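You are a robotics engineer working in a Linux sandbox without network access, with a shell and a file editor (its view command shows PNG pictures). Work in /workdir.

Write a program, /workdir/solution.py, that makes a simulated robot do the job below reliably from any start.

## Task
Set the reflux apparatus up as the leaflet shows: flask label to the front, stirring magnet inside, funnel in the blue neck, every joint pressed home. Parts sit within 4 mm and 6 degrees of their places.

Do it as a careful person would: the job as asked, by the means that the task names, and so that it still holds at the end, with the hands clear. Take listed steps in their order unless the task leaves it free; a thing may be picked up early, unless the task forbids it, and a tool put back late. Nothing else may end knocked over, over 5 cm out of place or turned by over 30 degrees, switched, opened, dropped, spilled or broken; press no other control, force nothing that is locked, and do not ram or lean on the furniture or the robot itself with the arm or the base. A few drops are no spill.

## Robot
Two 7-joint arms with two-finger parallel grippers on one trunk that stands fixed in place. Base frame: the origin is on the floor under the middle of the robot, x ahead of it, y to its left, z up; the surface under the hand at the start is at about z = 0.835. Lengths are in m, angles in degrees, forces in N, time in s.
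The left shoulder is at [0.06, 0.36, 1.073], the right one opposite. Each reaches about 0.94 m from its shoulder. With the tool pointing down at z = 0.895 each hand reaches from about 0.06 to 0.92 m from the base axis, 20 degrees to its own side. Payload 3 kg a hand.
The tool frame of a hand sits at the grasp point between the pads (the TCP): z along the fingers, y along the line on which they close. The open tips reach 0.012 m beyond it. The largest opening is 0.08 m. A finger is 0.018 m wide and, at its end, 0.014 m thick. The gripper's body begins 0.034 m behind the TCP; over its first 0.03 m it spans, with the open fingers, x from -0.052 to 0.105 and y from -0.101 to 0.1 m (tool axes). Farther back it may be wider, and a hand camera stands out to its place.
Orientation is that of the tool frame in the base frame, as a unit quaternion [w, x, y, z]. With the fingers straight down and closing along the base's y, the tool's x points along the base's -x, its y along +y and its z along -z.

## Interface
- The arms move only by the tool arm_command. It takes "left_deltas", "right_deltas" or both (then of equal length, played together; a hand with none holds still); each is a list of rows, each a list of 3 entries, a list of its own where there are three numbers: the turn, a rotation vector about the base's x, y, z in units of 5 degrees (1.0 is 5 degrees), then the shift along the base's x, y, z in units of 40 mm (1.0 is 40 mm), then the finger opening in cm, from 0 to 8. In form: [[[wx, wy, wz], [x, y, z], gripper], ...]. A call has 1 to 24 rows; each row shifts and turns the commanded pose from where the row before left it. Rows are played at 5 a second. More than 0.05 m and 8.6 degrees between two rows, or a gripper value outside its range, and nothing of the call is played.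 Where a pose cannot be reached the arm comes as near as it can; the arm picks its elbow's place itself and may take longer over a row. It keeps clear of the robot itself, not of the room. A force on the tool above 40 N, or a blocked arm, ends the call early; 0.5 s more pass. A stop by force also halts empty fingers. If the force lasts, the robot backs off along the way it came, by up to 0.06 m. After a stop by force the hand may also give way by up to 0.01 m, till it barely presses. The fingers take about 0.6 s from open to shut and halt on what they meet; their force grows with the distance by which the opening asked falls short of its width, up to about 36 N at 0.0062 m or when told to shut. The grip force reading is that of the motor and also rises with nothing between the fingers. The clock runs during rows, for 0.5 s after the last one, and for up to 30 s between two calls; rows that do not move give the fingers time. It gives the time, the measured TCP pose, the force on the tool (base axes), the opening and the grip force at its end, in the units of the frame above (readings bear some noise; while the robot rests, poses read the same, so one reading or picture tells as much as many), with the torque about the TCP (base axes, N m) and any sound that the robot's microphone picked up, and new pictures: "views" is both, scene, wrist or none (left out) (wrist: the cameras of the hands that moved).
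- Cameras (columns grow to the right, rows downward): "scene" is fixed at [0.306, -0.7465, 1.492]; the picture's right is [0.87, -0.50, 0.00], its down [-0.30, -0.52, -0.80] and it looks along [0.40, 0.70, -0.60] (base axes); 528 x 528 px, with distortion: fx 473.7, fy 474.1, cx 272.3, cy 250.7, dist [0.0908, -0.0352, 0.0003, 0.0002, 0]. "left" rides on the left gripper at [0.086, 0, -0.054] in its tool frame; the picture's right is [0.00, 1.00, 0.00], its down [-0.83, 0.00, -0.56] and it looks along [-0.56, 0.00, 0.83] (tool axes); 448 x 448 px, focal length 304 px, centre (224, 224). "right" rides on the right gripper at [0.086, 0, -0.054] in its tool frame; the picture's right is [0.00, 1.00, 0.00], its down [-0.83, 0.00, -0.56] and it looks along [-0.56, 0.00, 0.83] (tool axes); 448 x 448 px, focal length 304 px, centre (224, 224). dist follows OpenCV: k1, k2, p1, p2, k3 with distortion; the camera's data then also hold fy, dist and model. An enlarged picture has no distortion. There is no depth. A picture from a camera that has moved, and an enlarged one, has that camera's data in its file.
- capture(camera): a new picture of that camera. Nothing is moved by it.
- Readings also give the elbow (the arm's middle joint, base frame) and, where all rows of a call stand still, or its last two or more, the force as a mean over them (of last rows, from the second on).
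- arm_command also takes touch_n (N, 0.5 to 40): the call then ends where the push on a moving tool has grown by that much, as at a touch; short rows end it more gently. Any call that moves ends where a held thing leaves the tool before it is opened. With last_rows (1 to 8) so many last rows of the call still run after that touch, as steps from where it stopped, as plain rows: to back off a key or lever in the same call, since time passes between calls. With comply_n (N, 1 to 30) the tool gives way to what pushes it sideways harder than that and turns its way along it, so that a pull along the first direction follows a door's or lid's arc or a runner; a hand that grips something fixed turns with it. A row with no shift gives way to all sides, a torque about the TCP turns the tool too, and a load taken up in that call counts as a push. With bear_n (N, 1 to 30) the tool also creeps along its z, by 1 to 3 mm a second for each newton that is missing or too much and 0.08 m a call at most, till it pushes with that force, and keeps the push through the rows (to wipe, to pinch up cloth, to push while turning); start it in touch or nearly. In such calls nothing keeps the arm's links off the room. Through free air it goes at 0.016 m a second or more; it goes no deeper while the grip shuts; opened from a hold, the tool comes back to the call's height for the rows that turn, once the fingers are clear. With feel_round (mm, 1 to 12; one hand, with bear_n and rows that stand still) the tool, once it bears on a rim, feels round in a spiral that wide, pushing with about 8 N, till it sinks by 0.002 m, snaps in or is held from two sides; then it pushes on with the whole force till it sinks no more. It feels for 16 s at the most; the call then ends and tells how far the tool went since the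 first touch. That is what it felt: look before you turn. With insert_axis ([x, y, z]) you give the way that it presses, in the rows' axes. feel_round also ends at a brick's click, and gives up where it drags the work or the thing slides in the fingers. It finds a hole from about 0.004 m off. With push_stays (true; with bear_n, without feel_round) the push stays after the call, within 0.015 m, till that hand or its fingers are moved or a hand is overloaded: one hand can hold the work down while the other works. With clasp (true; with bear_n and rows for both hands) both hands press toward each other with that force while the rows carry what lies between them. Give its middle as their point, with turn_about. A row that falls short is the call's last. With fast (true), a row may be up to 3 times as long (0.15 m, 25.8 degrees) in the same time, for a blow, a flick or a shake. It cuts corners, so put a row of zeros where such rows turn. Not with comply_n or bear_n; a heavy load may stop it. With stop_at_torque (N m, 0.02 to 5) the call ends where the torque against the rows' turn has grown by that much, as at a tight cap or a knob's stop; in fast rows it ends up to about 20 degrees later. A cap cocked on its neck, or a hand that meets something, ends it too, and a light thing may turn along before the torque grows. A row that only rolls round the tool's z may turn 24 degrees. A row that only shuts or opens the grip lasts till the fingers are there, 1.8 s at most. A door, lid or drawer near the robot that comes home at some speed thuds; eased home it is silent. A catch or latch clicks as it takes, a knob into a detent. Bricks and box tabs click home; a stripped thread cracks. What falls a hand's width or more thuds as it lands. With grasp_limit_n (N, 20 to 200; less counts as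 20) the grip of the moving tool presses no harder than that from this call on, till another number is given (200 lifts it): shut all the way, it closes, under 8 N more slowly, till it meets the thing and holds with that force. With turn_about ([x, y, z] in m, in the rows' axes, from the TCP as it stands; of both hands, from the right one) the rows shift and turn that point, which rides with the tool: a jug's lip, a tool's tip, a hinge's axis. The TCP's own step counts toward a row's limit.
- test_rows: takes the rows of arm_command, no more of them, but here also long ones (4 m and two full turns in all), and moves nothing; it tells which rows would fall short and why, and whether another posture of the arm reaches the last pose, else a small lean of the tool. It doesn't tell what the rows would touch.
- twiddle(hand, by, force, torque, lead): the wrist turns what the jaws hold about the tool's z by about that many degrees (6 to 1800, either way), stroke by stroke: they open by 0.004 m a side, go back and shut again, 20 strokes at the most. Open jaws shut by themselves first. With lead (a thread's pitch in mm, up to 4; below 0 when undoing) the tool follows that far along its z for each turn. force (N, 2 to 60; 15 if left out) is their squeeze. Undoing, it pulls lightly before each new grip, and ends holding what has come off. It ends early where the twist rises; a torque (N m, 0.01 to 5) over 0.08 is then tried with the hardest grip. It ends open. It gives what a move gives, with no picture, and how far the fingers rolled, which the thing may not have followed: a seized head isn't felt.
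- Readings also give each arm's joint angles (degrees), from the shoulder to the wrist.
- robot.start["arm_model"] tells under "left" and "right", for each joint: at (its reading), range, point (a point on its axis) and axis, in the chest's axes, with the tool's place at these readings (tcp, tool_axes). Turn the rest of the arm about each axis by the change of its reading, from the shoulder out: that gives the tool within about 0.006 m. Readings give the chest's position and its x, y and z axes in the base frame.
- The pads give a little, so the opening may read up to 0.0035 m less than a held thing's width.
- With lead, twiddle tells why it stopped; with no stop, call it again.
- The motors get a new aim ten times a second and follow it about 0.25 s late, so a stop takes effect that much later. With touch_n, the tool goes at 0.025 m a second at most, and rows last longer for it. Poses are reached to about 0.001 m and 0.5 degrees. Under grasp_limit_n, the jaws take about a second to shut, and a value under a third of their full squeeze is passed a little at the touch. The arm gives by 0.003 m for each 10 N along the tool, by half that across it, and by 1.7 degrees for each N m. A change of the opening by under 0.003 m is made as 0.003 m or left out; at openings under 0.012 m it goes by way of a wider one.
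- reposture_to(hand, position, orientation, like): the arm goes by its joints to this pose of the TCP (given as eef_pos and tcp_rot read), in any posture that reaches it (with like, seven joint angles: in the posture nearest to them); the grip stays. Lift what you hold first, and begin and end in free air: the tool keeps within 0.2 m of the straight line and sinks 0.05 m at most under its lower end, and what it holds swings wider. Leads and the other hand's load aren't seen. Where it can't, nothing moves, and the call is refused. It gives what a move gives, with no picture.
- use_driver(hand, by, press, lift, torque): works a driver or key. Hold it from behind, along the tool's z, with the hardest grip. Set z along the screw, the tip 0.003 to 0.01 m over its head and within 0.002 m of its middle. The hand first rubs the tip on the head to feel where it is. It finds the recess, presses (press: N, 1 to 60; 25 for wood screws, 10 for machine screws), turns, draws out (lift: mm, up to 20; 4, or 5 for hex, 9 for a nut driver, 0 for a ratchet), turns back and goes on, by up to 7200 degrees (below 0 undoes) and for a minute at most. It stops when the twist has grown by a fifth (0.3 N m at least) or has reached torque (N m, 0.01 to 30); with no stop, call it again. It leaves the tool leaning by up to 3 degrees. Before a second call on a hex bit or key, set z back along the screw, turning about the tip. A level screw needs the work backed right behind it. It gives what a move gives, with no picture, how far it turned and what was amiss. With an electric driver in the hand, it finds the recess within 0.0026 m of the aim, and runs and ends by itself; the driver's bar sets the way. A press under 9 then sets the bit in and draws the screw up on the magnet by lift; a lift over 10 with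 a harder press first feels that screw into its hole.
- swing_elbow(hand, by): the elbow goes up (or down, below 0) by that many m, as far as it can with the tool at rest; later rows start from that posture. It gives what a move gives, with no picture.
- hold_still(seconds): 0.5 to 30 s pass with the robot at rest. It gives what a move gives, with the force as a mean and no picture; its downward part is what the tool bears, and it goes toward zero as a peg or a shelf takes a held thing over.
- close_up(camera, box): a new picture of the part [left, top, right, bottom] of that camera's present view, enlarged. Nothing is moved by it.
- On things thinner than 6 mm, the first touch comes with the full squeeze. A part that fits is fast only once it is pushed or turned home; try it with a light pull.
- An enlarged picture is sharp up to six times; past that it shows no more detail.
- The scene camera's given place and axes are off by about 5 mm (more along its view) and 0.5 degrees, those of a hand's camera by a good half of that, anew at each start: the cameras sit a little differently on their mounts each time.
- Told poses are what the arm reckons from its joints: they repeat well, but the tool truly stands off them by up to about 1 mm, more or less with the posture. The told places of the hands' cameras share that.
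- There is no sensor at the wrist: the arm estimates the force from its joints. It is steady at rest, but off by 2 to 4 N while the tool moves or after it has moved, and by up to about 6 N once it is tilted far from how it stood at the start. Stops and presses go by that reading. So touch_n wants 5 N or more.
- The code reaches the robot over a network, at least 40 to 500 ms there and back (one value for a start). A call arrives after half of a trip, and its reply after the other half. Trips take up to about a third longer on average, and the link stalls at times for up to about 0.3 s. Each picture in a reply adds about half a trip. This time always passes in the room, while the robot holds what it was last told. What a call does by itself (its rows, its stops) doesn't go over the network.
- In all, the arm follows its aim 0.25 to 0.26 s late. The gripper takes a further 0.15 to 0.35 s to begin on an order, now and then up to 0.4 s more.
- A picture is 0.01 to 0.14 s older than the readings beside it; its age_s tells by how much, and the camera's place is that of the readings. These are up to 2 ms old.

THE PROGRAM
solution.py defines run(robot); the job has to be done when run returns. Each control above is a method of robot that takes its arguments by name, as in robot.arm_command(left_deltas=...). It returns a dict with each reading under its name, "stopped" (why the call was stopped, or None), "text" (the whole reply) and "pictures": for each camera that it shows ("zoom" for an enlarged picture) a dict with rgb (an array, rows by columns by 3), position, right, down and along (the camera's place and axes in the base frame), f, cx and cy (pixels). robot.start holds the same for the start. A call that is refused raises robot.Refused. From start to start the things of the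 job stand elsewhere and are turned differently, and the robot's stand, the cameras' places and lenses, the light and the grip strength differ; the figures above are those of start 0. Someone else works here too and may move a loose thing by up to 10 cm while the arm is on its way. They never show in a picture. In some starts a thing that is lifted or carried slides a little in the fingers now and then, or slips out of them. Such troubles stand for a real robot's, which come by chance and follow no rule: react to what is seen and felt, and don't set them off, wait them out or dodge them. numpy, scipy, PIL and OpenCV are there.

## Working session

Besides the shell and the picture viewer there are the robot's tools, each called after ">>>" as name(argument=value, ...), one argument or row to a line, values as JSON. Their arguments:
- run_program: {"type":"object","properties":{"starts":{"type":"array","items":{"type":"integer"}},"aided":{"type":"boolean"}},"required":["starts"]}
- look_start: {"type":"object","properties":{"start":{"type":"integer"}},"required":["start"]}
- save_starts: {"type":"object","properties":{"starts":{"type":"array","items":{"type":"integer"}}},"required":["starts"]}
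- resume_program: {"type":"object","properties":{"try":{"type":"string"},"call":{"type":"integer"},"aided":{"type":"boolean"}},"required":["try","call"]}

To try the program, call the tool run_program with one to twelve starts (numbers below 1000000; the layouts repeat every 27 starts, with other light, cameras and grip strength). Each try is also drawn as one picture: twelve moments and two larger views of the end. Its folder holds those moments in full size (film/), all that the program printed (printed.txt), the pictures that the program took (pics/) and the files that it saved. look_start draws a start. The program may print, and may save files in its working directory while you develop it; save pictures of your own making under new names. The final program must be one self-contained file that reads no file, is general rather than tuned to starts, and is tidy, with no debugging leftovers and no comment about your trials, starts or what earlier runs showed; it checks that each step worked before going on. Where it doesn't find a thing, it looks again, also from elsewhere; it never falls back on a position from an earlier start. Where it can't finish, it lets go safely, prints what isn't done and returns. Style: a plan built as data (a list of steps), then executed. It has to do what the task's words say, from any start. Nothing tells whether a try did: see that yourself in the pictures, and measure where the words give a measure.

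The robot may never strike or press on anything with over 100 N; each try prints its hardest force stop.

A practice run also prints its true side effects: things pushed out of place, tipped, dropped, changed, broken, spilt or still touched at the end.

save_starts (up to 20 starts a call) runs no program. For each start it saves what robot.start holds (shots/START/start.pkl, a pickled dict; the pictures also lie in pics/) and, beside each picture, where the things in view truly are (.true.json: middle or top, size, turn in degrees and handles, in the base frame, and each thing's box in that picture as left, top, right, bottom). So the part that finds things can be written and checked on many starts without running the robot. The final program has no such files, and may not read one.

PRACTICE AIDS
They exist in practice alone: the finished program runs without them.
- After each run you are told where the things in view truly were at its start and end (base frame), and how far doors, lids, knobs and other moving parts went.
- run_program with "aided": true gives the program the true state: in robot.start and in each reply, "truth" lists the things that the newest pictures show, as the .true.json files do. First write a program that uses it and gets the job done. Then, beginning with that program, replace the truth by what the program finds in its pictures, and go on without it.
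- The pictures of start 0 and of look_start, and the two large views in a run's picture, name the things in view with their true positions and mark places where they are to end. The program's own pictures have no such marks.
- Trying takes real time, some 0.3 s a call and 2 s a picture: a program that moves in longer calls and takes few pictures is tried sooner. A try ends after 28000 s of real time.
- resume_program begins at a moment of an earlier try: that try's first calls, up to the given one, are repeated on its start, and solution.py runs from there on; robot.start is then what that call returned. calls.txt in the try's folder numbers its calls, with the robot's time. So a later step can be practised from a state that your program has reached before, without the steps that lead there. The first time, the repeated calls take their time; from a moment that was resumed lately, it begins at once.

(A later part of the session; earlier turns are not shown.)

```bash
cd /workdir && cat src/i_bench.py src/h_rig.py
```

```text
# ---------------------------------------------------------------- keeping track of things

PARK = {hand: frame(DOWN, (0.40, 0.42 * SIDE[hand], 1.2)) for hand in HANDS}
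STATIONS = {hand: [frame(turn(EZ, yaw) @ DOWN, (x, y, 1.14)) for x, y, yaw in stations] for hand, stations in (
    ("right", [(0.56, -0.50, 0), (0.56, -0.22, 0), (0.69, -0.10, -90), (0.70, -0.36, -90), (0.70, -0.40, 0),
               (0.70, -0.58, 90), (0.70, -0.30, 90), (0.69, -0.12, 20)]),
    ("left", [(0.56, 0.27, 0), (0.56, 0.0, 0), (0.69, 0.08, 90), (0.70, 0.22, 0), (0.70, 0.36, -90), (0.69, 0.10, -90)]))}
SURE, PLAUSIBLE, FAINT = 0.42, 0.28, 0.21
SOFT = ("sleeve", "bung")

Held = collections.namedtuple("Held", "hand name grasp width")


def best_fit(name, T, views, world, fit_from, swung=()):
    """The best fit from a pose and its look-alikes. fit_from takes a pose and how much wider to search, 0 to 1.

    Where that is not sure, wider searches have their say, and those from the swung poses.
    """
    fit, flipped = fit_from(T, 0), variants(name, T)[1:]
    rivals = [fit_from(start, 0) for start in flipped]
    if name == "flask" or better(fit, rivals, 0).quality < SURE + 0.1:
        fit = better(fit, [fit_from(T, 1), *(fit_from(start, 0.3) for start in swung)], 0.04)
        rivals += [fit_from(start, 1) for start in flipped]
    fit = better(fit, rivals, 0.08)
    return best_roll(name, fit, views, world, lambda start: fit_from(start, 0))


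class Bench:
    """Knows where things are, looks for them again when they have moved, and takes the arms past them."""

    def __init__(self, robot):
        self.rig = Rig(robot)
        self.planner = Planner(self.rig.arms)
        self.world = World()
        self.tower = ["block"]
        self.lost = set()
        self.held = None
        self.barred = []

    def loose(self):
        return [name for name in PARTS if name in self.world.things and name not in self.tower]

    def middle(self, name):
        return apply(self.world.pose(name), PARTS[name].shape.middle)

    def held_pose(self):
        return self.rig.tool(self.held.hand) @ inverse(self.held.grasp)

    def put(self, name, T):
        """Note a part's pose; the whole tower goes along with any of its parts."""
        if name in self.tower and name in self.world.things:
            change = T @ inverse(self.world.pose(name))
            for other in self.tower:
                self.world.put(other, change @ self.world.pose(other))
        self.world.put(name, T)

    def around(self, hand):
        """All that a hand has to keep clear of."""
        world = self.world.joined(self.rig.body(OTHER[hand]))
        return world.plus(self.held.name, self.held_pose()) if self.held and self.held.hand != hand else world

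    def go(self, hand, tool, q):
        """Take a hand, and what it holds, to a pose with about this posture."""
        load = None
        if self.held and self.held.hand == hand:
            skin = PARTS[self.held.name].shape.skin(0.008)
            load = apply(inverse(self.held.grasp), skin[::1 + len(skin) // 200])
        path = self.planner.route(hand, self.rig.joints(hand), self.rig.arms[hand].follow(q, tool)[0],
                                  self.around(hand).joined(TRUNK), self.rig.width(hand), load)
        if path is None:
            raise NoWay(f"the {hand} hand finds no free way")
        self.rig.travel(hand, path, tool)
        self.rig.move(hand, tool)

    def reach(self, hand, tool):
        """Take a hand to a pose in its easiest posture."""
        (q,), (cost,) = self.planner.postures(hand, self.around(hand), tool[None])
        if not np.isfinite(cost):
            raise NoWay(f"the {hand} hand cannot reach a pose")
        self.go(hand, tool, q)

    def park(self, hand):
        if separation(self.rig.tool(hand), PARK[hand])[0] > 0.02:
            self.reach(hand, PARK[hand])

    def survey(self):
        """Look over the whole counter, set the cameras right and find the room and the parts."""
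        views, close_ups = [], {hand: [] for hand in HANDS}
        for hand, stations in STATIONS.items():
            self.rig.move(OTHER[hand], PARK[OTHER[hand]], 0.04)
            for k, station in enumerate(stations):
                self.rig.move(hand, station, 0.04, rest=1)
                views.append((hand, self.rig.look(hand)))
                close_ups[hand] += [self.rig.look(hand, box=box) for box in FINGER_BOXES if k in (1, 2)]
        self.rig.move(hand, PARK[hand], 0.04)
        self.rig.calibrate(views, close_ups)
        views = [view for _, view in views]
        racks = Search(views, World()).racks()
        if racks.quality < 0.3:
            raise Trouble("the racks are not to be seen")
        self.world = World({name: (shape, racks.pose) for name, shape in FURNITURE.items()})
        self.world.things["leaflet"] = (LEAFLET, Search(views, self.world).leaflet().pose)
        self.lost = set(PARTS)
        self.search(list(PARTS), views)
        self.find_lost()

    def search(self, names, views, last=None):
        """Search views for lost parts. One that shows faintly, or seems to lean, stays lost till a closer look agrees."""
        search = Search(views, self.world.without(*names, *(self.tower if "block" in names else ())))
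        for name in names:
            fit, merit = search.block() if name == "block" else search.part(name, last)
            again = name in self.world.things and alike(PARTS[name], fit.pose, self.world.pose(name), 6 * MM)
            settled = last is not None or at_rest(name, fit.pose, self.world) is not None
            if (merit > SURE and settled) or (again and merit > FAINT and fit.quality > SURE):
                self.lost.discard(name)
            if name not in self.lost or (merit > FAINT and name not in self.world.things):
                self.put(name, fit.pose)
                search.world.put(name, fit.pose)
                search.explain(name)

    def search_nearby(self):
        """Look for each lost part round the place where it last was."""
        for name in [name for name in PARTS if name in self.lost and name in self.world.things]:
            last, views = self.world.pose(name), []
            for view in self.views_of(self.middle(name) * (1, 1, 0) + (TABLE + 0.03) * EZ):
                views.append(view)
                if len(views) in (3, 6):
                    self.search([name], views, last)
                if name not in self.lost:
                    break

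    def find_lost(self):
        """Look for the lost parts nearby, and then all over the counter. What is not found is struck off."""
        self.search_nearby()
        if self.lost:
            self.world = self.world.without(*(self.lost - {"block"}))
            self.search([name for name in PARTS if name in self.lost], list(self.views_of_all()))
            self.search_nearby()
            self.world, self.lost = self.world.without(*(self.lost - {"block"})), self.lost & {"block"}

    def find(self, name):
        """Make sure that the block and a part are known."""
        self.lost |= {name, "block"} - set(self.world.things) - {self.held and self.held.name}
        self.find_lost()
        if self.lost or not (self.held or name in self.world.things):
            raise Trouble(f"the {'block' if self.lost else name} is not to be found")

    def free_hands(self):
        return [hand for hand in HANDS if not (self.held and self.held.hand == hand)]

    def views_of(self, centre):
        """Up to six views of a place from all round, taken as they are asked for."""
        hand = max(self.free_hands(), key=lambda hand: SIDE[hand] * centre[1])
        if not self.held:
            self.park(OTHER[hand])
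        self.rig.grip(hand, OPEN)
        world, taken = self.around(hand), []
        costs, bearings, tools, q = self.planner.viewpoints(hand, centre + 0.03 * np.vstack([np.eye(3), -np.eye(3)[:2]]), world,
                                                            screens_for(None, world.without(*self.lost)), (0.28, 0.34), (45, 65))
        while len(taken) < 6 and len(costs) and np.isfinite(costs.min()):
            crowding = sum(ramp(abs(wrap(bearings - bearing)), 110, 0) for bearing in taken)
            k = np.argmin(costs + 3 * crowding + 0.004 * abs(q - self.rig.joints(hand)).max(1))
            costs[abs(q - q[k]).max(1) < 25] = np.inf
            with contextlib.suppress(NoWay):
                self.go(hand, tools[k], q[k])
                taken.append(bearings[k])
                yield self.rig.look(hand)

    def views_of_all(self):
        """Views of the whole counter, each from a little beside the survey's station."""
        for hand in self.free_hands():
            if not self.held:
                self.park(OTHER[hand])
            self.rig.grip(hand, OPEN)
            for station in STATIONS[hand]:
                station = shifted(station, self.planner.rng.uniform(-0.03, 0.03, 3))
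                if self.around(hand).hand_gap(station[None], OPEN)[0] > 0.018:
                    with contextlib.suppress(NoWay):
                        self.reach(hand, station)
                        yield self.rig.look(hand)

    def look_at(self, hand, name, T):
        """A close view of a part at a pose."""
        shape = PARTS[name].shape
        return self.rig.look(hand, apply(T, shape.middle), shape.extent + 0.015)

    def confirm(self, hand, name, shift=2.5 * MM, earlier=()):
        """See that a part, unless it is hidden, is in its place, and note its exact pose; else it is lost. Gives the views."""
        T = self.world.pose(name)
        views = [*earlier, self.look_at(hand, name, T)]
        fit = best_fit(name, T, views, self.world, lambda start, wide: refit(name, start, views, self.world, shift + 4 * MM * wide))
        if len(fit.by_view) and (fit.quality < FAINT or fit.by_view[-1] < FAINT):
            self.lost.add(name)
            raise Trouble(f"the {name} is not where it was")
        if fit.quality > PLAUSIBLE:
            self.put(name, fit.pose)
        return views

    def fit_held(self, views):
        """Measure how the held part sits between the pads, about which it may have swung. Gives the fit's quality."""
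        hand, name, _, _ = self.held
        T, tool, part = self.held_pose(), self.rig.tool(hand), PARTS[name]
        closing, pivot = tool[:3, 1], apply(tool, PAD * EZ)
        roll = max(roll_error(name, 2.0), 4 * (name == "flask"))

        def fit_from(start, wide):
            return fit_pose(part.shape, start, views, np.multiply((1.4, 2.3, 2.3), (1 + 1.5 * wide) * MM),
                            [4.5 + 8 * wide, 1.7 + wide, roll], screens_for(name, self.world),
                            axes_from(start[:3, 2], closing), apply(inverse(start), pivot))

        swings = (-40, -30, -20, -10, 10, 20, 30, 40) if part.shape.extent > 0.04 else ()
        fit = best_fit(name, T, views, self.world, fit_from, [turned_about(T, turn(closing, swing), pivot) for swing in swings])
        if fit.quality > PLAUSIBLE:
            self.held = self.held._replace(grasp=inverse(fit.pose) @ tool)
        return fit.quality

    def stations(self, name, seat, host_top):
        """Pairs of viewpoints from which the other hand sees a held part and its host, clear of the way to the seat."""
        hand, shape, T = OTHER[self.held.hand], PARTS[name].shape, self.held_pose()
        tip = apply(T, shape.bounds[0] * EZ) if name != "magnet" else T[:3, 3]
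        points = np.array([host_top, host_top + 4 * MM * EZ, tip, tip + 8 * MM * EZ, apply(T, shape.middle)])
        world = self.around(hand)
        screens = screens_for(name, world.without(PARTS[name].host, "flask", "block"))
        world = world.joined({(key, share): (body, shifted(pose, share * (seat[:3, 3] - T[:3, 3])))
                              for key, (body, pose) in self.rig.body(self.held.hand).items() for share in (0.5, 1)})
        pointer = None if PARTS[name].pointer is None else (apply(T, PARTS[name].pointer), [*screens, (shape, T)])
        self.barred = []
        return self.planner.view_sets(hand, self.rig.joints(hand), points, world, screens, pointer, self.barred)

    def observe(self, name, stations, mouth):
        """Measure with the other hand's camera how the held part stands over its host."""
        hand, host, groups = OTHER[self.held.hand], PARTS[name].host, []
        shape, T = PARTS[name].shape, self.held_pose()
        low, high = mouth - 0.04 * EZ, apply(T, shape.bounds[1] * EZ)
        radius = max(norm(high - low) / 2 + 0.01, 0.085 * (host in ("block", "flask")))
        for tool, q in stations:
            self.barred.append(q)
            self.go(hand, tool, q)
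            self.barred.pop()
            groups.append([self.rig.look(hand, (low + high) / 2, radius)])
            if radius > 0.07 and name != "flask":
                groups[-1].append(self.rig.look(hand, mouth + 0.01 * EZ, 0.035))
        views = [view for group in groups for view in group]
        others = [*screens_for(host, self.world), (shape, T)]
        fit = fit_upright(host, self.world.pose(host), views, others, 3 * MM)
        if fit.quality < FAINT:
            self.lost.add("block")
            raise Trouble(f"the {host} is not where it was")
        self.put(host, fit.pose)
        for group in groups:
            offset = fit_pose(PARTS[host].shape, fit.pose, group[-1:], [MM, MM, 0.01 * MM], 0.01, others,
                              group[0].pose[:3, :3]).pose[:3, 3] - fit.pose[:3, 3]
            for view in group:
                view.pose = shifted(view.pose, -offset)
        if name not in SOFT:
            views.append(self.look_at(self.held.hand, name, T))
        return self.fit_held(views) > PLAUSIBLE


# ---------------------------------------------------------------- the robot

OPEN = 0.08
YIELD = 0.2 * MM
FINGER_BOXES = ([10, 290, 160, 440], [288, 290, 438, 440])


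class Trouble(Exception):
    """Something did not go as planned; the step may be tried again."""


class NoWay(Trouble):
    """An arm cannot get to a pose; nothing has been touched."""


class Hemmed(Trouble):
    """The fingers cannot get at a part."""


class Replan(Trouble):
    """A closer look has shown that the move has to be planned anew."""

    def __str__(self):
        return "the plan no longer fits"


class Rig:
    """The robot's readings, cameras and plain motions. clicks: 1 for each joint heard to snap home, -1 for each pop."""

    def __init__(self, robot):
        self.robot, self.readings = robot, dict(robot.start)
        self.arms = {hand: Arm(robot.start, hand) for hand in HANDS}
        self.lenses = {hand: Lens() for hand in HANDS}
        self.aim = {hand: self.tool(hand) for hand in HANDS}
        self.jaws = {hand: OPEN for hand in HANDS}
        self.clicks = []

    def call(self, control, **arguments):
        try:
            reply = getattr(self.robot, control)(**arguments)
        except self.robot.Refused as refusal:
            raise NoWay(f"{control} was refused ({refusal})") from refusal
        self.readings.update(reply)
        self.clicks += [1 if sound == "snap" else -1 for sound in re.findall("snap|pop", str(reply.get("heard")))]
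        return reply

    def tool(self, hand):
        w, x, y, z = self.readings[hand + "_tcp_rot"]
        return frame(Rotation.from_quat([x, y, z, w]).as_matrix(), self.readings[hand + "_eef_pos"])

    def joints(self, hand):
        return np.array(self.readings[hand + "_joint angles"], float)

    def width(self, hand):
        return self.readings[hand + "_grip_width"]

    def force(self, hand):
        return np.array(self.readings[hand + "_ft_force"], float)

    def body(self, hand):
        """One arm and its hand as things to keep clear of."""
        return {hand + " arm": (Balls(*self.arms[hand].balls(self.joints(hand))), np.eye(4)),
                hand + " hand": (hand_shape(2 * round(self.width(hand) / MM / 2)), self.tool(hand))}

    def move(self, hand, goal, step=0.02, rest=0, gently=0.0, **options):
        """Move the tool in a straight line, by so far in a row, and then rest for some rows. Gives the last reply.

        gently: how much of the way's end to take in very short rows.
        """
        start = self.aim[hand]
        distance, angle = separation(start, goal)
        slow = min(gently / (distance + 1e-9), 0.9)
        counts = int(max(1, np.ceil(distance / step), np.ceil(angle / (200 * step)))), int(np.ceil(slow * distance / (1.5 * MM)))
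        spin = np.degrees(rotvec(goal[:3, :3] @ start[:3, :3].T)) / 5
        shift = (goal[:3, 3] - start[:3, 3]) / 0.04
        rows = [[(spin * share / count).tolist(), (shift * share / count).tolist(), self.jaws[hand] * 100]
                for share, count in zip((1 - slow, slow), counts) for _ in range(count)] + self.still(hand) * rest
        for first in range(0, len(rows), 24):
            reply = self.call("arm_command", **{hand + "_deltas": rows[first:first + 24]}, **options)
            if reply["stopped"]:
                self.aim[hand] = self.tool(hand)
                return reply
        self.aim[hand] = goal
        return reply

    def still(self, hand):
        return [[[0, 0, 0], [0, 0, 0], self.jaws[hand] * 100]]

    def grip(self, hand, opening, **options):
        """Open or shut the fingers and give their opening."""
        self.jaws[hand] = float(np.clip(opening, 0, OPEN))
        self.call("arm_command", **{hand + "_deltas": self.still(hand) * 4}, **options)
        return self.width(hand)

    def sink(self, hand, goal, point):
        """Go down to a pose in short steps, each of which sets right how far a point of the tool has strayed.

        Gives the force that the tool bears idle.
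        """
        lead, forces = np.zeros(3), []
        for height in np.multiply((8, 4, 0, 3, 0, 3, 0), MM):
            step = shifted(goal, height * EZ)
            self.move(hand, shifted(step, lead), 0.006, rest=1)
            forces.append(self.force(hand))
            error = (apply(step, point) - apply(self.tool(hand), point)) * (1, 1, 0)
            if height == 0 and norm(error) < 0.5 * MM:
                break
            lead = np.clip(lead + 0.8 * error, -3 * MM, 3 * MM)
        return np.mean(forces, 0)

    def feel(self, hand):
        """Let a held part that bears on a rim feel round for the opening."""
        self.call("arm_command", **{hand + "_deltas": self.still(hand) * 3}, bear_n=7, feel_round=3, insert_axis=[0, 0, -1])
        self.aim[hand] = self.tool(hand)

    def give_way(self, hand, wanted, drop, **options):
        """Go down by so much, and a little sideways toward where the tool bears the wanted force."""
        aside = np.clip(YIELD * (self.force(hand) - wanted), -MM, MM) * (1, 1, 0)
        return self.move(hand, shifted(self.aim[hand], aside - drop * EZ), 0.006, rest=2, **options)

    def relax(self, hand, pose):
        """Take the push off the tool: aim at a pose, but at the height where the tool is."""
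        self.move(hand, shifted(pose, (self.tool(hand)[2, 3] - pose[2, 3]) * EZ), 0.004, rest=1)

    def travel(self, hand, path, goal):
        """Follow a path of postures by the joints, in legs that keep close to it, and end at the goal."""
        arm, at = self.arms[hand], 0
        while at < len(path) - 1:
            to = at + 1
            while to < len(path) - 1 and self.straight(arm, path[at:to + 2]):
                to += 1
            pose = goal if to == len(path) - 1 else arm.pose(path[to])
            reply = self.call("reposture_to", hand=hand, position=pose[:3, 3].tolist(), like=path[to].tolist(),
                              orientation=np.roll(Rotation.from_matrix(pose[:3, :3]).as_quat(), 1).tolist())
            self.aim[hand] = self.tool(hand) if reply["stopped"] else pose
            if reply["stopped"]:
                raise Trouble(f"the {hand} arm was stopped on its way ({reply['stopped']})")
            at = to

    @staticmethod
    def straight(arm, path):
        """Whether turning the joints evenly from the first posture to the last stays near the ones between."""
        span = path[-1] - path[0]
        even = path[0] + np.clip((path - path[0]) @ span / (span @ span + 1e-9), 0, 1)[:, None] * span
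        corners = np.array([(0, 0, 0.05), (0.1, 0.1, -0.06), (0.1, -0.1, -0.06)])
        stray = norm(apply(arm.pose(even), corners) - apply(arm.pose(path), corners))
        return abs(span).max() < 60 and stray.max() < 7 * MM

    def look(self, hand, centre=None, radius=0.0, box=None):
        """A view from a hand's camera: the whole picture, or a close-up of a box or of a ball in the room."""
        if centre is not None:
            x, y, depth = apply(inverse(self.tool(hand) @ MOUNT), centre)
            half = int(np.clip(304 * radius / max(depth, 0.02), 38, 224))
            u, v = np.clip(np.array([x, y]) * 304 / max(depth, 0.02) + 224, half, 448 - half).astype(int).tolist()
            box = [u - half, v - half, u + half, v + half] if half < 200 else None
        if box:
            picture = self.call("close_up", camera=hand, box=box)["pictures"]["zoom"]
        else:
            picture = self.call("capture", camera=hand)["pictures"][hand]
        fingers = hand_shape(round(self.width(hand) / MM), False), self.tool(hand)
        return View(picture, self.tool(hand)[:3, 3], self.lenses[hand], [fingers, *self.body(OTHER[hand]).values()])

    def calibrate(self, views, close_ups):
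        """Find how the hands' cameras truly sit, and set the given views (hand, view) right."""
        for hand in HANDS:
            self.lenses[hand].tcp = find_tcp([view for side, view in views if side == hand], close_ups[hand], self.width(hand))
        for hand, R in find_turns(views, self.lenses).items():
            self.lenses[hand].turn = R
        for hand, view in views:
            view.pose = self.lenses[hand].pose(view.told_axes, view.tcp)
```

```bash
cd /workdir && (OMP_NUM_THREADS=1 nohup python3 -W ignore tools/srch.py 036s{15..26} > /tmp/srchA.txt 2>&1 &) ; (OMP_NUM_THREADS=1 nohup python3 -W ignore tools/srch.py 035s{28,30,31,32,33,34,35,36,37,38,40,41} > /tmp/srchB.txt 2>&1 &) ; cat src/g_plan.py
```

```text
# ---------------------------------------------------------------- planning

SLIM, WIDE = 8 * MM, 20 * MM
HOVER = 0.07
RIM_OPENING = 0.045
TRUNK = {"trunk": (Shape().box((-200, -200, 0), (200, 200, 1600), NOTHING), np.eye(4))}

# One way to hold a part at a pose. key is the same for grasps that the part's symmetry makes alike;
# away leads from the tool's pose to where the open hand comes from, and rise to where the part is free.
Hold = collections.namedtuple("Hold", "cost hand key grasp width opening tool q away rise")
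Grasps = collections.namedtuple("Grasps", "frames widths costs keys")
Stroke = collections.namedtuple("Stroke", "worth hand tools q")


def round_grasps(name, grips, pitches):
    """For each grasp across a part's axis: the tool's frame at a point of the part, that point, the width and a cost.

    A thin stem may also be pinched askew; it turns as the pads close.
    """
    for (point, radius), pitch, flip, skew in itertools.product(grips, pitches, (0, 180), (0, 20, -20, 40, -40)):
        lever = norm(point - PARTS[name].shape.middle) * (name != "thermometer")
        if (pitch or not flip) and (skew == 0 or radius < 3 * MM):
            yield (frame(turn(EX, skew) @ turn(EY, pitch) @ DOWN @ turn(EZ, flip)), point,
                   2 * radius + 28 * MM * np.tan(np.radians(abs(skew))),
                   2.0 * lever + 0.3 * (np.hypot(*point[:2]) > 0) + 0.002 * pitch + 0.01 * abs(skew))


def end_grasps(name):
    """The same for the grasps from end to end of a short part, and of the dial's head by its faces."""
    part = PARTS[name]
    low, high = (82 * MM, 94 * MM) if name == "dial" else np.array(part.shape.bounds)[:, 2]
    for flip, aside, pitch in itertools.product((90, -90), (0, 3.5, -3.5, 6, -6), part.lying) if high - low < 0.06 else ():
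        offset = frame(p=np.multiply((aside, 0, -12 * (name == "dial")), MM))
        yield (frame(turn(EY, pitch) @ DOWN @ turn(EZ, flip)) @ offset, (low + high) / 2 * EZ,
               high - low + 0.25 * abs(90 - pitch) * MM, 0.5 + 0.06 * abs(aside))


@functools.cache
def grasps_of(name, spare=False):
    """The tool frames, in a part's own axes, in which the pads hold it and nothing else of the hand touches it.

    The spare ones are for moving a part that is hard to get at; it cannot be put in its place with them.
    """
    part, rows, rolls = PARTS[name], [], np.arange(0.0, 360, 7.5 if spare else 15)
    if spare:
        kinds = [*round_grasps(name, part.grips, (120, 135)), *round_grasps(name, part.spare, range(50, 131, 20)),
                 *end_grasps(name)]
    else:
        kinds = round_grasps(name, part.grips, range(60, 121, 15) if name == "magnet" else range(0, 106, 15))
    for kind, ((tool, point, width, cost), depth) in enumerate(itertools.product(kinds, (0, 3.5, 6.5))):
        if depth == 0 or (depth < 6 or not spare) and (width < 0.028 or name == "dial"):
            rows += [(frame(turn(EZ, roll), point) @ backed(tool, PAD + depth * MM), width,
                      cost + (0.04 if width > 0.008 else 0.1) * depth, (spare, kind, roll if part.period == 360 else 0))
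                     for roll in rolls]
    frames, widths, costs, keys = zip(*rows)
    frames, widths, costs = np.array(frames), np.array(widths), np.array(costs)
    fits = np.flatnonzero(World().plus(name, np.eye(4)).hand_gap(frames, widths + 3 * MM, MM) > 0.4 * MM)
    return Grasps(frames[fits], widths[fits], costs[fits], [keys[k] for k in fits])


def squeezed(grasp):
    """The grasp that comes about when the closing pads have turned the part's axis into their plane."""
    closing = grasp[:3, 1]
    if abs(closing[2]) > 0.9:
        return grasp
    level = unit(closing * (1, 1, 0))
    R = turn(cross(closing, level) + 1e-12, angle_between(closing, level))
    return turned_about(grasp, R, apply(grasp, 1.5 * PAD * EZ))


def upright_roll(name, T):
    """A pose of a part that may be held at any roll, rolled so that its x axis points upward."""
    return T if PARTS[name].period == 360 else frame(axes_from(T[:3, 2], EZ), T[:3, 3])


def resting_turns(name, T):
    """The orientations, but for their heading, in which a part that is at a pose may be left on the counter."""
    lying = axes_from(turn(EY, PARTS[name].lying[-1]) @ EZ, EZ)
    roll = angle_about(T[:3, 2], axes_from(T[:3, 2], EZ)[:, 0], T[:3, 0])
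    if name in ("funnel", "condenser"):
        rolls = [np.sign(roll) * np.clip(abs(roll), 75, 105)] if abs(T[2, 2]) < 0.35 else [90, -90]
    else:
        rolls = [{"stopper": 22.5, "flask": roll}.get(name, 0)]
    return np.array([*(lying @ turn(EZ, rolls)), *[np.eye(3)] * (name in ("flask", "sleeve"))])


def carried(name, before, after):
    """The least motion that takes a part from one pose to another that looks the same as the second."""
    if PARTS[name].period == 360:
        return after @ inverse(before)
    middle = PARTS[name].shape.middle * EZ
    R = turn(cross(before[:3, 2], after[:3, 2]) + 1e-12, angle_between(before[:3, 2], after[:3, 2]))
    return frame(R, apply(after, middle) - R @ apply(before, middle))


def corners(tools):
    """Of a series of poses, the first, the last and those at which the way changes."""
    steps = inverse(tools[:-1]) @ tools[1:]
    return tools[np.r_[True, abs(steps[1:] - steps[:-1]).max((1, 2)) > 0.005, True]]


def chosen(grasps, keys):
    picked = [k for k, key in enumerate(grasps.keys) if key in keys]
    return Grasps(*(column[picked] for column in grasps[:3]), [grasps.keys[k] for k in picked])


def only(grasp, width):
    return Grasps(grasp[None], np.array([width]), np.zeros(1), [None])


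def as_held(name, grasp, width):
    """A grasp that the hand has; all round the part's axis, unless the part has a front."""
    frames = frame(turn(EZ, np.arange(0, 360, 360 if PARTS[name].period == 360 else 10))) @ grasp
    return Grasps(frames, np.full(len(frames), width), np.zeros(len(frames)), [None] * len(frames))


def cheapest_first(holds, surcharges):
    return sorted((hold._replace(cost=hold.cost + extra) for hold, extra in zip(holds, surcharges)), key=lambda hold: hold.cost)


def best_pair(first, second):
    """The cheapest two holds, one of each list, that are the same grasp of the same hand."""
    best = {(hold.hand, hold.key): hold for hold in reversed(second)}
    pairs = [(hold, best[hold.hand, hold.key]) for hold in first if (hold.hand, hold.key) in best]
    return min(pairs, key=lambda pair: pair[0].cost + pair[1].cost, default=None)


class Planner:
    """Grasps, viewpoints and routes that keep the arms clear of what is known."""

    def __init__(self, arms):
        self.arms = arms
        self.rng = np.random.default_rng(2)

    def arm_gap(self, hand, q, world):
        centres, radii = self.arms[hand].balls(q)
        return world.clearance(centres, radii, 0.04)

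    def postures(self, hand, world, tools, offsets=(), least=8 * MM):
        """The easiest posture for each pose from which the tool can also move by each offset, and its cost."""
        arm = self.arms[hand]
        q, cost = arm.postures(tools, 4)
        for offset in (None, *offsets):
            n, k = np.nonzero(np.isfinite(cost))
            there, strain = q[n, k], 0
            if offset is not None:
                there, strain = arm.follow(there, shifted(tools[n], np.broadcast_to(offset, (len(tools), 3))[n]))
            gap = self.arm_gap(hand, there, world)
            cost[n, k] += np.where(gap > least, 0.4 * strain + 0.3 * ramp(gap, 0.04, 0.008), np.inf)
        best = cost.argmin(1)
        return q[np.arange(len(q)), best], cost.min(1)

    def holds(self, name, T, grasps, world, rise, hands=HANDS, least=1.2 * MM):
        """The ways to hold a part at a pose and to raise it from there, the cheapest first."""
        world = world.without(name)
        above, tools = world.without("counter"), T @ grasps.frames
        k = np.flatnonzero((tools[:, 2, 2] < 0.3) & (tools[:, 2, 3] > TABLE) & ((tools @ MOUNT)[:, 2, 3] > TABLE + 0.03))
        low = np.zeros(len(tools))
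        low[k] = world.only("counter").hand_gap(tools[k], grasps.widths[k] + WIDE, 4 * MM)
        k = k[low[k] > least]
        gap = np.full(len(k), 0.012)
        for height in np.linspace(0, rise, 2 + int(rise / 0.035)):
            gap = np.minimum(gap, above.hand_gap(shifted(tools[k], height * EZ), grasps.widths[k] + SLIM, 0.012))
            k, gap = k[gap > least], gap[gap > least]
        away, opening = np.zeros((len(k), 3)), np.zeros(len(k))
        for (margin, room), upward in itertools.product(((WIDE, 3 * MM), (SLIM, least)), (False, True)):
            todo = np.flatnonzero(opening == 0)
            way = HOVER * (np.tile(EZ, (len(k), 1)) if upward else -tools[k, :3, 2])
            for share in (0, 0.15, 0.3, 0.65, 1):
                poses, openings = shifted(tools[k[todo]], share * way[todo]), grasps.widths[k[todo]] + margin
                free = above.hand_gap(poses, openings, 4 * MM) > np.minimum(gap[todo], room) - 0.1 * MM
                free[free] = World().plus(name, T).hand_gap(poses[free], openings[free], MM) > least - MM
                todo = todo[free]
            away[todo], opening[todo] = way[todo], grasps.widths[k[todo]] + margin
        k, gap, away, opening = (column[opening > 0] for column in (k, gap, away, opening))
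        base = (grasps.costs[k] + 0.8 * ramp(gap, 0.012, 0.001) ** 2 + 0.4 * ramp(low[k], 3.5 * MM, MM)
                + 0.15 * (opening < grasps.widths[k] + WIDE))
        holds = []
        for hand in hands if len(k) else ():
            q, cost = self.postures(hand, world, tools[k], (away, rise * EZ), 5 * MM + 3 * least)
            holds += [Hold(base[i] + 0.6 * cost[i], hand, grasps.keys[k[i]], grasps.frames[k[i]], grasps.widths[k[i]],
                           opening[i], tools[k[i]], q[i], away[i], rise) for i in np.flatnonzero(np.isfinite(cost))]
        return sorted(holds, key=lambda hold: hold.cost)

    def picks(self, name, T, world, grasps=None):
        """The ways to pick a part up from a pose; those cost more in which the hand's camera does not see it."""
        T = upright_roll(name, T)
        foot = apply(T, PARTS[name].shape.skin(0.008))[:, 2].min()
        rise = 0.035 + max(TABLE + 0.05 - foot, 0) * (0.4 if abs(T[2, 2]) < 0.7 else 1)
        holds = self.holds(name, T, grasps or grasps_of(name), world, rise)
        eyes = np.reshape([(hold.tool @ MOUNT)[:3, 3] + share * hold.away for hold in holds for share in (0, 1)], (-1, 3))
        blind = hidden(screens_for(name, world), apply(T, PARTS[name].shape.middle), eyes).reshape(-1, 2) @ (0.25, 0.5)
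        return cheapest_first(holds, blind)

    def any_free(self, holds, world):
        """Whether one of the better holds keeps well clear of these things."""
        holds = [hold for hold in holds if hold.cost < holds[0].cost + 0.8][:30]
        tools, aways, openings = (np.array([getattr(hold, key) for hold in holds]) for key in ("tool", "away", "opening"))
        gaps = np.minimum(world.hand_gap(tools, openings, 0.008), world.hand_gap(shifted(tools, aways), openings, 0.008))
        return any(gap > 6 * MM and self.arm_gap(hold.hand, hold.q, world) > 0.02 for gap, hold in zip(gaps, holds))

    def stroke(self, series, world, opening):
        """Of several series of tool poses, the part of one that a hand can best follow from its start."""
        best = None
        for tools, worth in series:
            clear = world.hand_gap(np.r_[[backed(tools[0], HOVER), backed(tools[0], HOVER / 2)], tools], opening, 4 * MM)
            tools = tools[:max(0, np.r_[clear > 2 * MM, False].argmin() - 2)]
            for hand in HANDS if len(tools) > 1 else ():
                (q,), (cost,) = self.postures(hand, world, tools[:1], [-HOVER * tools[0, :3, 2]])
                there = q
                for count, tool in enumerate(tools[1:] if np.isfinite(cost) else (), 2):
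                    there, strain = self.arms[hand].follow(there, tool)
                    if strain > 0.8 or self.arm_gap(hand, there, world) < 8 * MM:
                        break
                    cost = max(cost, strain)
                    if best is None or worth[count - 1] - 0.3 * cost > best.worth:
                        best = Stroke(worth[count - 1] - 0.3 * cost, hand, tools[:count], q)
        return best

    def slides(self, name, T, world):
        """Ways to slide a lying part along its axis and to turn it that end where there is room to take it.

        Each is a series of level frames at the part's thickest place; the shortest come first.
        """
        part, others = PARTS[name], world.without(name, "counter")
        point, radius = max(part.grips, key=lambda grip: (grip[1], -norm(grip[0] - part.shape.middle)))
        start = frame(turn(EZ, heading(T[:3, 2])), apply(T, point))
        skin = part.shape.skin(0.006)
        body = apply(inverse(start) @ T, skin[::1 + len(skin) // 150])
        least = min(others.clearance(apply(start, body)) - 1.5 * MM, 0.0)
        steps = np.array([frame(p=0.01 * EX), frame(p=-0.01 * EX), frame(turn(EZ, 15)), frame(turn(EZ, -15))])
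        takes = frame(turn(EZ, [0, 180]) @ DOWN, 7 * MM * EZ)
        paths, seen = [[start]], set()
        for _ in range(26):
            ends = (np.array([path[-1] for path in paths])[:, None] @ steps).reshape(-1, 4, 4)
            fresh = []
            for k, end in enumerate(ends):
                cell = (*np.rint((end[:2, 3] - start[:2, 3]) / 0.009), round(heading(end[:3, 0] @ start[:3, :3]) / 15) % 24)
                if cell not in seen and on_counter(world, end[:3, 3], min(0.04, edge_gap(world, start[:3, 3]) - MM)):
                    seen.add(cell)
                    fresh.append(k)
            fresh = np.array(fresh, int)
            fresh = fresh[others.clearance(apply(ends[fresh], body), cap=2 * MM) > least]
            if len(fresh) == 0:
                return
            paths = [paths[k // 4] + [ends[k]] for k in fresh]
            room = others.hand_gap((ends[fresh, None] @ takes).reshape(-1, 4, 4), 2 * radius + WIDE, 6 * MM)
            roomy = (room.reshape(-1, 2).max(1) > 5 * MM) & (ends[fresh, 0, 3] < 0.82)
            yield from (shifted(np.array(path), (TABLE + 2 * radius - start[2, 3]) * EZ)
                        for path, fine in zip(paths, roomy) if fine)

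    def nudge(self, name, T, world):
        """A stroke of the shut fingertips, pressed on a lying part, that brings it toward a roomier place."""
        best, spins = None, turn(EZ, [90, -90, 60, -60, 120, -120, 30, -30, 150, -150, 0, 180]) @ DOWN
        paths = (path for path in itertools.islice(self.slides(name, T, world), 0, 150, 3)
                 if self.picks(name, path[-1] @ inverse(path[0]) @ T, world))
        paths = list(itertools.islice(paths, 8))
        asides = frame(p=np.vstack([np.zeros(3), turn(EZ, np.arange(0, 360, 45)) @ EX * 3.5 * MM]))
        for lean, path in itertools.product((0, 12, 24), paths):
            path = path @ asides[world.without(name, "counter").clearance((path[0] @ asides)[:, None, :3, 3], cap=0.014).argmax()]
            worth = np.linspace(0, 1, len(path)) + (np.arange(len(path)) == len(path) - 1) - 0.01 * lean
            series = [(backed(frame(turn(EY, -lean) @ path[:, :3, :3] @ spin, path[:, :3, 3]), TIP), worth - 0.03 * (k // 2))
                      for k, spin in enumerate(spins)]
            stroke = self.stroke(series, world.without(name), 0)
            if stroke and (best is None or stroke.worth > best.worth):
                best = stroke
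            if best and best.worth > 1.2:
                break
        return best

    def haul(self, start, goal, world):
        """A stroke that takes the block by its rim toward a pose; where it is far, the hand leans forward."""
        def left(T):
            return np.dot(separation(T, goal), (10, 1 / 60))
        others, ways, best = world.without("block"), [], None
        skin = PARTS["block"].shape.skin(0.012)
        for end in (goal, frame(start[:3, :3], goal[:3, 3]), blend(frame(start[:3, :3], goal[:3, 3]), goal, 0.3)):
            poses = np.array([blend(start, end, share) for share in np.linspace(0, 1, 2 + int(8 * left(start)))])
            gaps = others.without("counter").clearance(apply(poses, skin))
            ways.append(poses[:np.r_[gaps > min(gaps[0] - 2 * MM, 2 * MM), False].argmin()])
        for lean, step in ((0, 90), (15, 30), (28, 30), (40, 30)):
            tools = start @ frame(turn(EZ, np.arange(0, 360, step)))[:, None] @ frame(turn(EZ, [90, -90]) @ DOWN, (0.056, 0, 0.033))
            rims = inverse(start) @ frame(turn(EY, -lean) @ tools[..., :3, :3], tools[..., :3, 3]).reshape(-1, 4, 4)
            rims = rims[World().plus("block", np.eye(4)).hand_gap(rims, RIM_OPENING) > 1.5 * MM]
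            stroke = self.stroke([(poses @ rim, [left(start) - left(T) + (left(T) < 0.01) for T in poses])
                                  for poses in ways for rim in rims], others, RIM_OPENING)
            if stroke and stroke.worth > (best.worth if best else 0):
                best = stroke
            if best and best.worth > 0.3:
                break
        return best

    def spots(self, name, T, world, hands):
        """Poses in which to put a part down on the counter with room around it, the handiest first."""
        part, room = PARTS[name], world.pose("racks")[:3, 3]
        turns = (turn(EZ, np.arange(0, 360, 30))[:, None] @ resting_turns(name, T)).reshape(-1, 3, 3)
        skin = part.shape.skin(0.008)
        heights = room[2] - (turns @ part.shape.skin(0.003).T)[:, 2].min(1)
        places = room[:2] + grid(-0.04, 0.33, -0.17, 0.7, 0.025)
        reach = np.min([norm(places - self.arms[hand].shoulder[:2]) for hand in hands], 0)
        others = world.without(name, "counter")
        free = others.clearance(np.c_[places, np.full(len(places), TABLE + 0.012)][:, None], cap=0.05) > 0.025
        places, reach = places[free & (reach < 0.87)], reach[free & (reach < 0.87)]
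        origins = np.c_[-(turns @ (part.shape.middle * EZ))[:, :2], heights]
        poses = frame(turns, np.c_[places, np.zeros(len(places))][:, None] + origins).reshape(-1, 4, 4)
        points = apply(poses, skin[::1 + len(skin) // 120])
        gap = others.clearance(points, cap=0.06)
        inside = edge_gap(world, points).min(1)
        middles = apply(poses, part.shape.middle)
        cost = (ramp(gap, 0.06, 0.012) + ramp(inside, 0.06, 0.02) + 1.5 * ramp(reach, 0.68, 0.87).repeat(len(turns))
                + 0.1 * self.rng.random(len(poses)))
        uses, picked = collections.Counter(), []
        for k in np.argsort(cost):
            if gap[k] > 0.012 and inside[k] > 0.02 and uses[k % len(turns)] < 6 and all(
                    norm(middles[k] - middles[j]) > 0.06 for j in picked if (j - k) % len(turns) == 0):
                uses[k % len(turns)] += 1
                picked.append(k)
        return [(poses[k], cost[k]) for k in picked]

    def relay(self, name, T, picks, seats, world, future, zones):
        """A hold and a spot to put the part down at, from where it can best go on to one of the seats in the future."""
        def alike(holds):
            return chosen(grasps_of(name, holds[0].key[0]), {hold.key for hold in holds})
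        best, found = (np.inf, None, None), 0
        hands = {hold.hand for hold in picks}
        for pose, cost in self.spots(name, T, world.joined(zones), hands) if picks else ():
            if cost > best[0] or found >= 5:
                break
            first = best_pair(picks, self.holds(name, shifted(pose, 1.5 * MM * EZ), alike(picks), world, 0.05, hands))
            if first:
                second = seats and best_pair(self.picks(name, pose, future, alike(seats)), seats)
                found += bool(second)
                cost += sum(hold.cost for hold in (*first, *(second or ())))
                if not second:
                    cost += 8 + min([12, *(hold.cost for hold in self.picks(name, pose, future))])
                best = min(best, (cost, first[0], pose), key=lambda option: option[0])
        return best

    def viewpoints(self, hand, points, world, screens, distances, elevations):
        """Tool poses from which the hand's camera sees the points: costs, bearings, poses and postures."""
        target, cameras, bearings, costs = np.mean(points, 0), [], [], []
        for bearing, elevation in itertools.product(range(0, 360, 15), elevations):
            R = turn(EZ, bearing) @ turn(EY, elevation) @ axes_from(EX, -EY)
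            eye = target - distances[0] * R[:, 2]
            unseen = np.mean(first_hits(screens, eye, unit(points - eye)) < norm(points - eye) - 4 * MM)
            behind = target + R[:, 2] * (target[2] - TABLE) / -R[2, 2]
            glare = elevation < 10 or not on_counter(world, behind) or np.min(first_hits(
                [world.things[name] for name in ("leaflet", "balance", "racks")], target, R[None, :, 2])) < 9
            if unseen < 0.5:
                for distance, roll in itertools.product(distances, (0, 45, -45, 90, -90, 135, -135, 180)):
                    cameras.append(frame(R @ turn(EZ, roll), target - distance * R[:, 2]))
                    bearings.append(bearing)
                    costs.append(4 * unseen + 0.5 * glare + 2 * (distance - distances[0]))
        tools = np.reshape(cameras, (-1, 4, 4)) @ inverse(MOUNT)
        gap = world.joined(TRUNK).hand_gap(tools, 0.08)
        k = np.flatnonzero(gap > 0.018)
        q, strain = self.postures(hand, world, tools[k])
        fine = np.isfinite(strain)
        return (np.array(costs)[k] + strain)[fine], np.array(bearings)[k][fine], tools[k][fine], q[fine]

    def view_sets(self, hand, q_now, points, world, screens, pointer, barred):
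        """Pairs of viewpoints that look from well apart, the best first.

        pointer: None, or one more point that each of them should see, with the things that may hide it;
        barred: a list, which may grow meanwhile, of postures to which there is no way.
        """
        costs, bearings, tools, q = self.viewpoints(hand, points, world, screens, (0.24, 0.31), (5, 20, 35, 50))
        if pointer and len(tools):
            costs = costs + 0.8 * hidden(pointer[1], pointer[0], (tools @ MOUNT)[:, :3, 3])
        k = np.argsort(costs + 0.002 * abs(q - q_now).max(1))[:400]
        costs, bearings, tools, q = costs[k], bearings[k], tools[k], q[k]
        apart = abs(np.sin(np.radians(bearings[:, None] - bearings)))
        total = (costs[:, None] + costs + 2.5 * (1 - apart) + 0.004 * abs(q[:, None] - q).max(2)
                 + 0.002 * abs(q - q_now).max(1)[:, None] + np.where(apart < 0.45, np.inf, 0))
        for _ in range(12):
            for posture in barred:
                near = abs(q - posture).max(1) < 35
                total[near], total[:, near] = np.inf, np.inf
            if not np.isfinite(total).any():
                return
            i, j = np.unravel_index(total.argmin(), total.shape)
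            yield [(tools[i], q[i]), (tools[j], q[j])]
            total[np.ix_(abs(q - q[i]).max(1) < 40, abs(q - q[j]).max(1) < 40)] = np.inf

    def route(self, hand, start, goal, world, opening, load=None):
        """Postures that lead from one posture to another, with the load (points in tool axes) kept low."""
        arm = self.arms[hand]
        point = np.zeros(3) if load is None else load.mean(0)
        ends = apply(arm.pose(np.array([start, goal])), point)
        s = np.linspace(0, 1, int(np.clip(abs(goal - start).max() / 4 + norm(ends[1] - ends[0]) / 0.02, 8, 70)))
        arch = np.minimum(np.sin(np.pi * s) * 1.8, 1)[:, None]
        eased = (s * s * (3 - 2 * s))[:, None]

        def gaps(q):
            tools = arm.pose(q)
            gap = np.minimum(world.hand_gap(tools, opening), self.arm_gap(hand, q, world.without("trunk")))
            return gap if load is None else np.minimum(gap, world.clearance(apply(tools, load), cap=0.02))

        first, last = gaps(np.array([start, goal])) - 2.5 * MM
        if last < -4 * MM:
            return None
        brink = min(edge_gap(world, ends).min(), 0.03) - 5 * MM if load is not None else -np.inf
        best = (-np.inf, None)
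        bulges = [(0, 0, lift) for lift in (0, 0.03, 0.06, 0.1)]
        bulges += [(-back, side, lift) for lift in (0, 0.05, 0.1, 0.16, 0.24) for back in (0, 0.08, 0.16)
                   for side in (0, 0.08 * SIDE[hand], -0.08 * SIDE[hand]) if back or side or lift > 0.1]
        for k, bulge in enumerate(bulges + list(self.rng.uniform((-0.25, -0.2, 0), (0.05, 0.2, 0.3), (80, 3)))):
            swing = self.rng.standard_normal(7) * (0, 0, 20, 0, 35, 25, 35) * (k >= len(bulges))
            share = eased if k else s[:, None]
            q = start + (goal - start) * share + np.sin(np.pi * s)[:, None] * swing
            q = arm.nudge(q, point, ends[0] + (ends[1] - ends[0]) * share + arch * bulge)
            q[0], q[-1] = start, goal
            track = apply(arm.pose(q), point)
            if abs(np.diff(q, axis=0)).max() > 20 or (k < 60 and edge_gap(world, track).min() < brink):
                continue
            run = np.r_[0, np.cumsum(norm(np.diff(track, axis=0)))]
            need = np.minimum(0.017, np.minimum(first + 0.15 * run, last + 0.15 * (run[-1] - run)))
            spare = (gaps(q) - need).min()
            if spare >= 0:
                return q
            best = max(best, (spare, q), key=lambda option: option[0])
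        return best[1] if best[0] > -6 * MM else None


def first_hits(things, eye, rays):
    """The distance along each ray to the first of the placed shapes."""
    return np.min([shape.cast(apply(inverse(T), eye), rays @ T[:3, :3])[0] for shape, T in things]
                  + [np.full(len(rays), 9.0)], 0)


def hidden(things, point, eyes):
    """Whether one of the placed shapes lies between a point and each of the eyes."""
    return first_hits(things, point, unit(eyes - point)) < norm(eyes - point)


def edge_gap(world, point):
    """How far a point lies within the counter's edges."""
    x, y = np.moveaxis(point[..., :2] - world.pose("racks")[:2, 3], -1, 0)
    return np.min([x - COUNTER_FRONT, 0.5 - x, y - COUNTER_END, 1.2 - y], 0)


def on_counter(world, point, margin=0.0):
    return edge_gap(world, point) > margin
```

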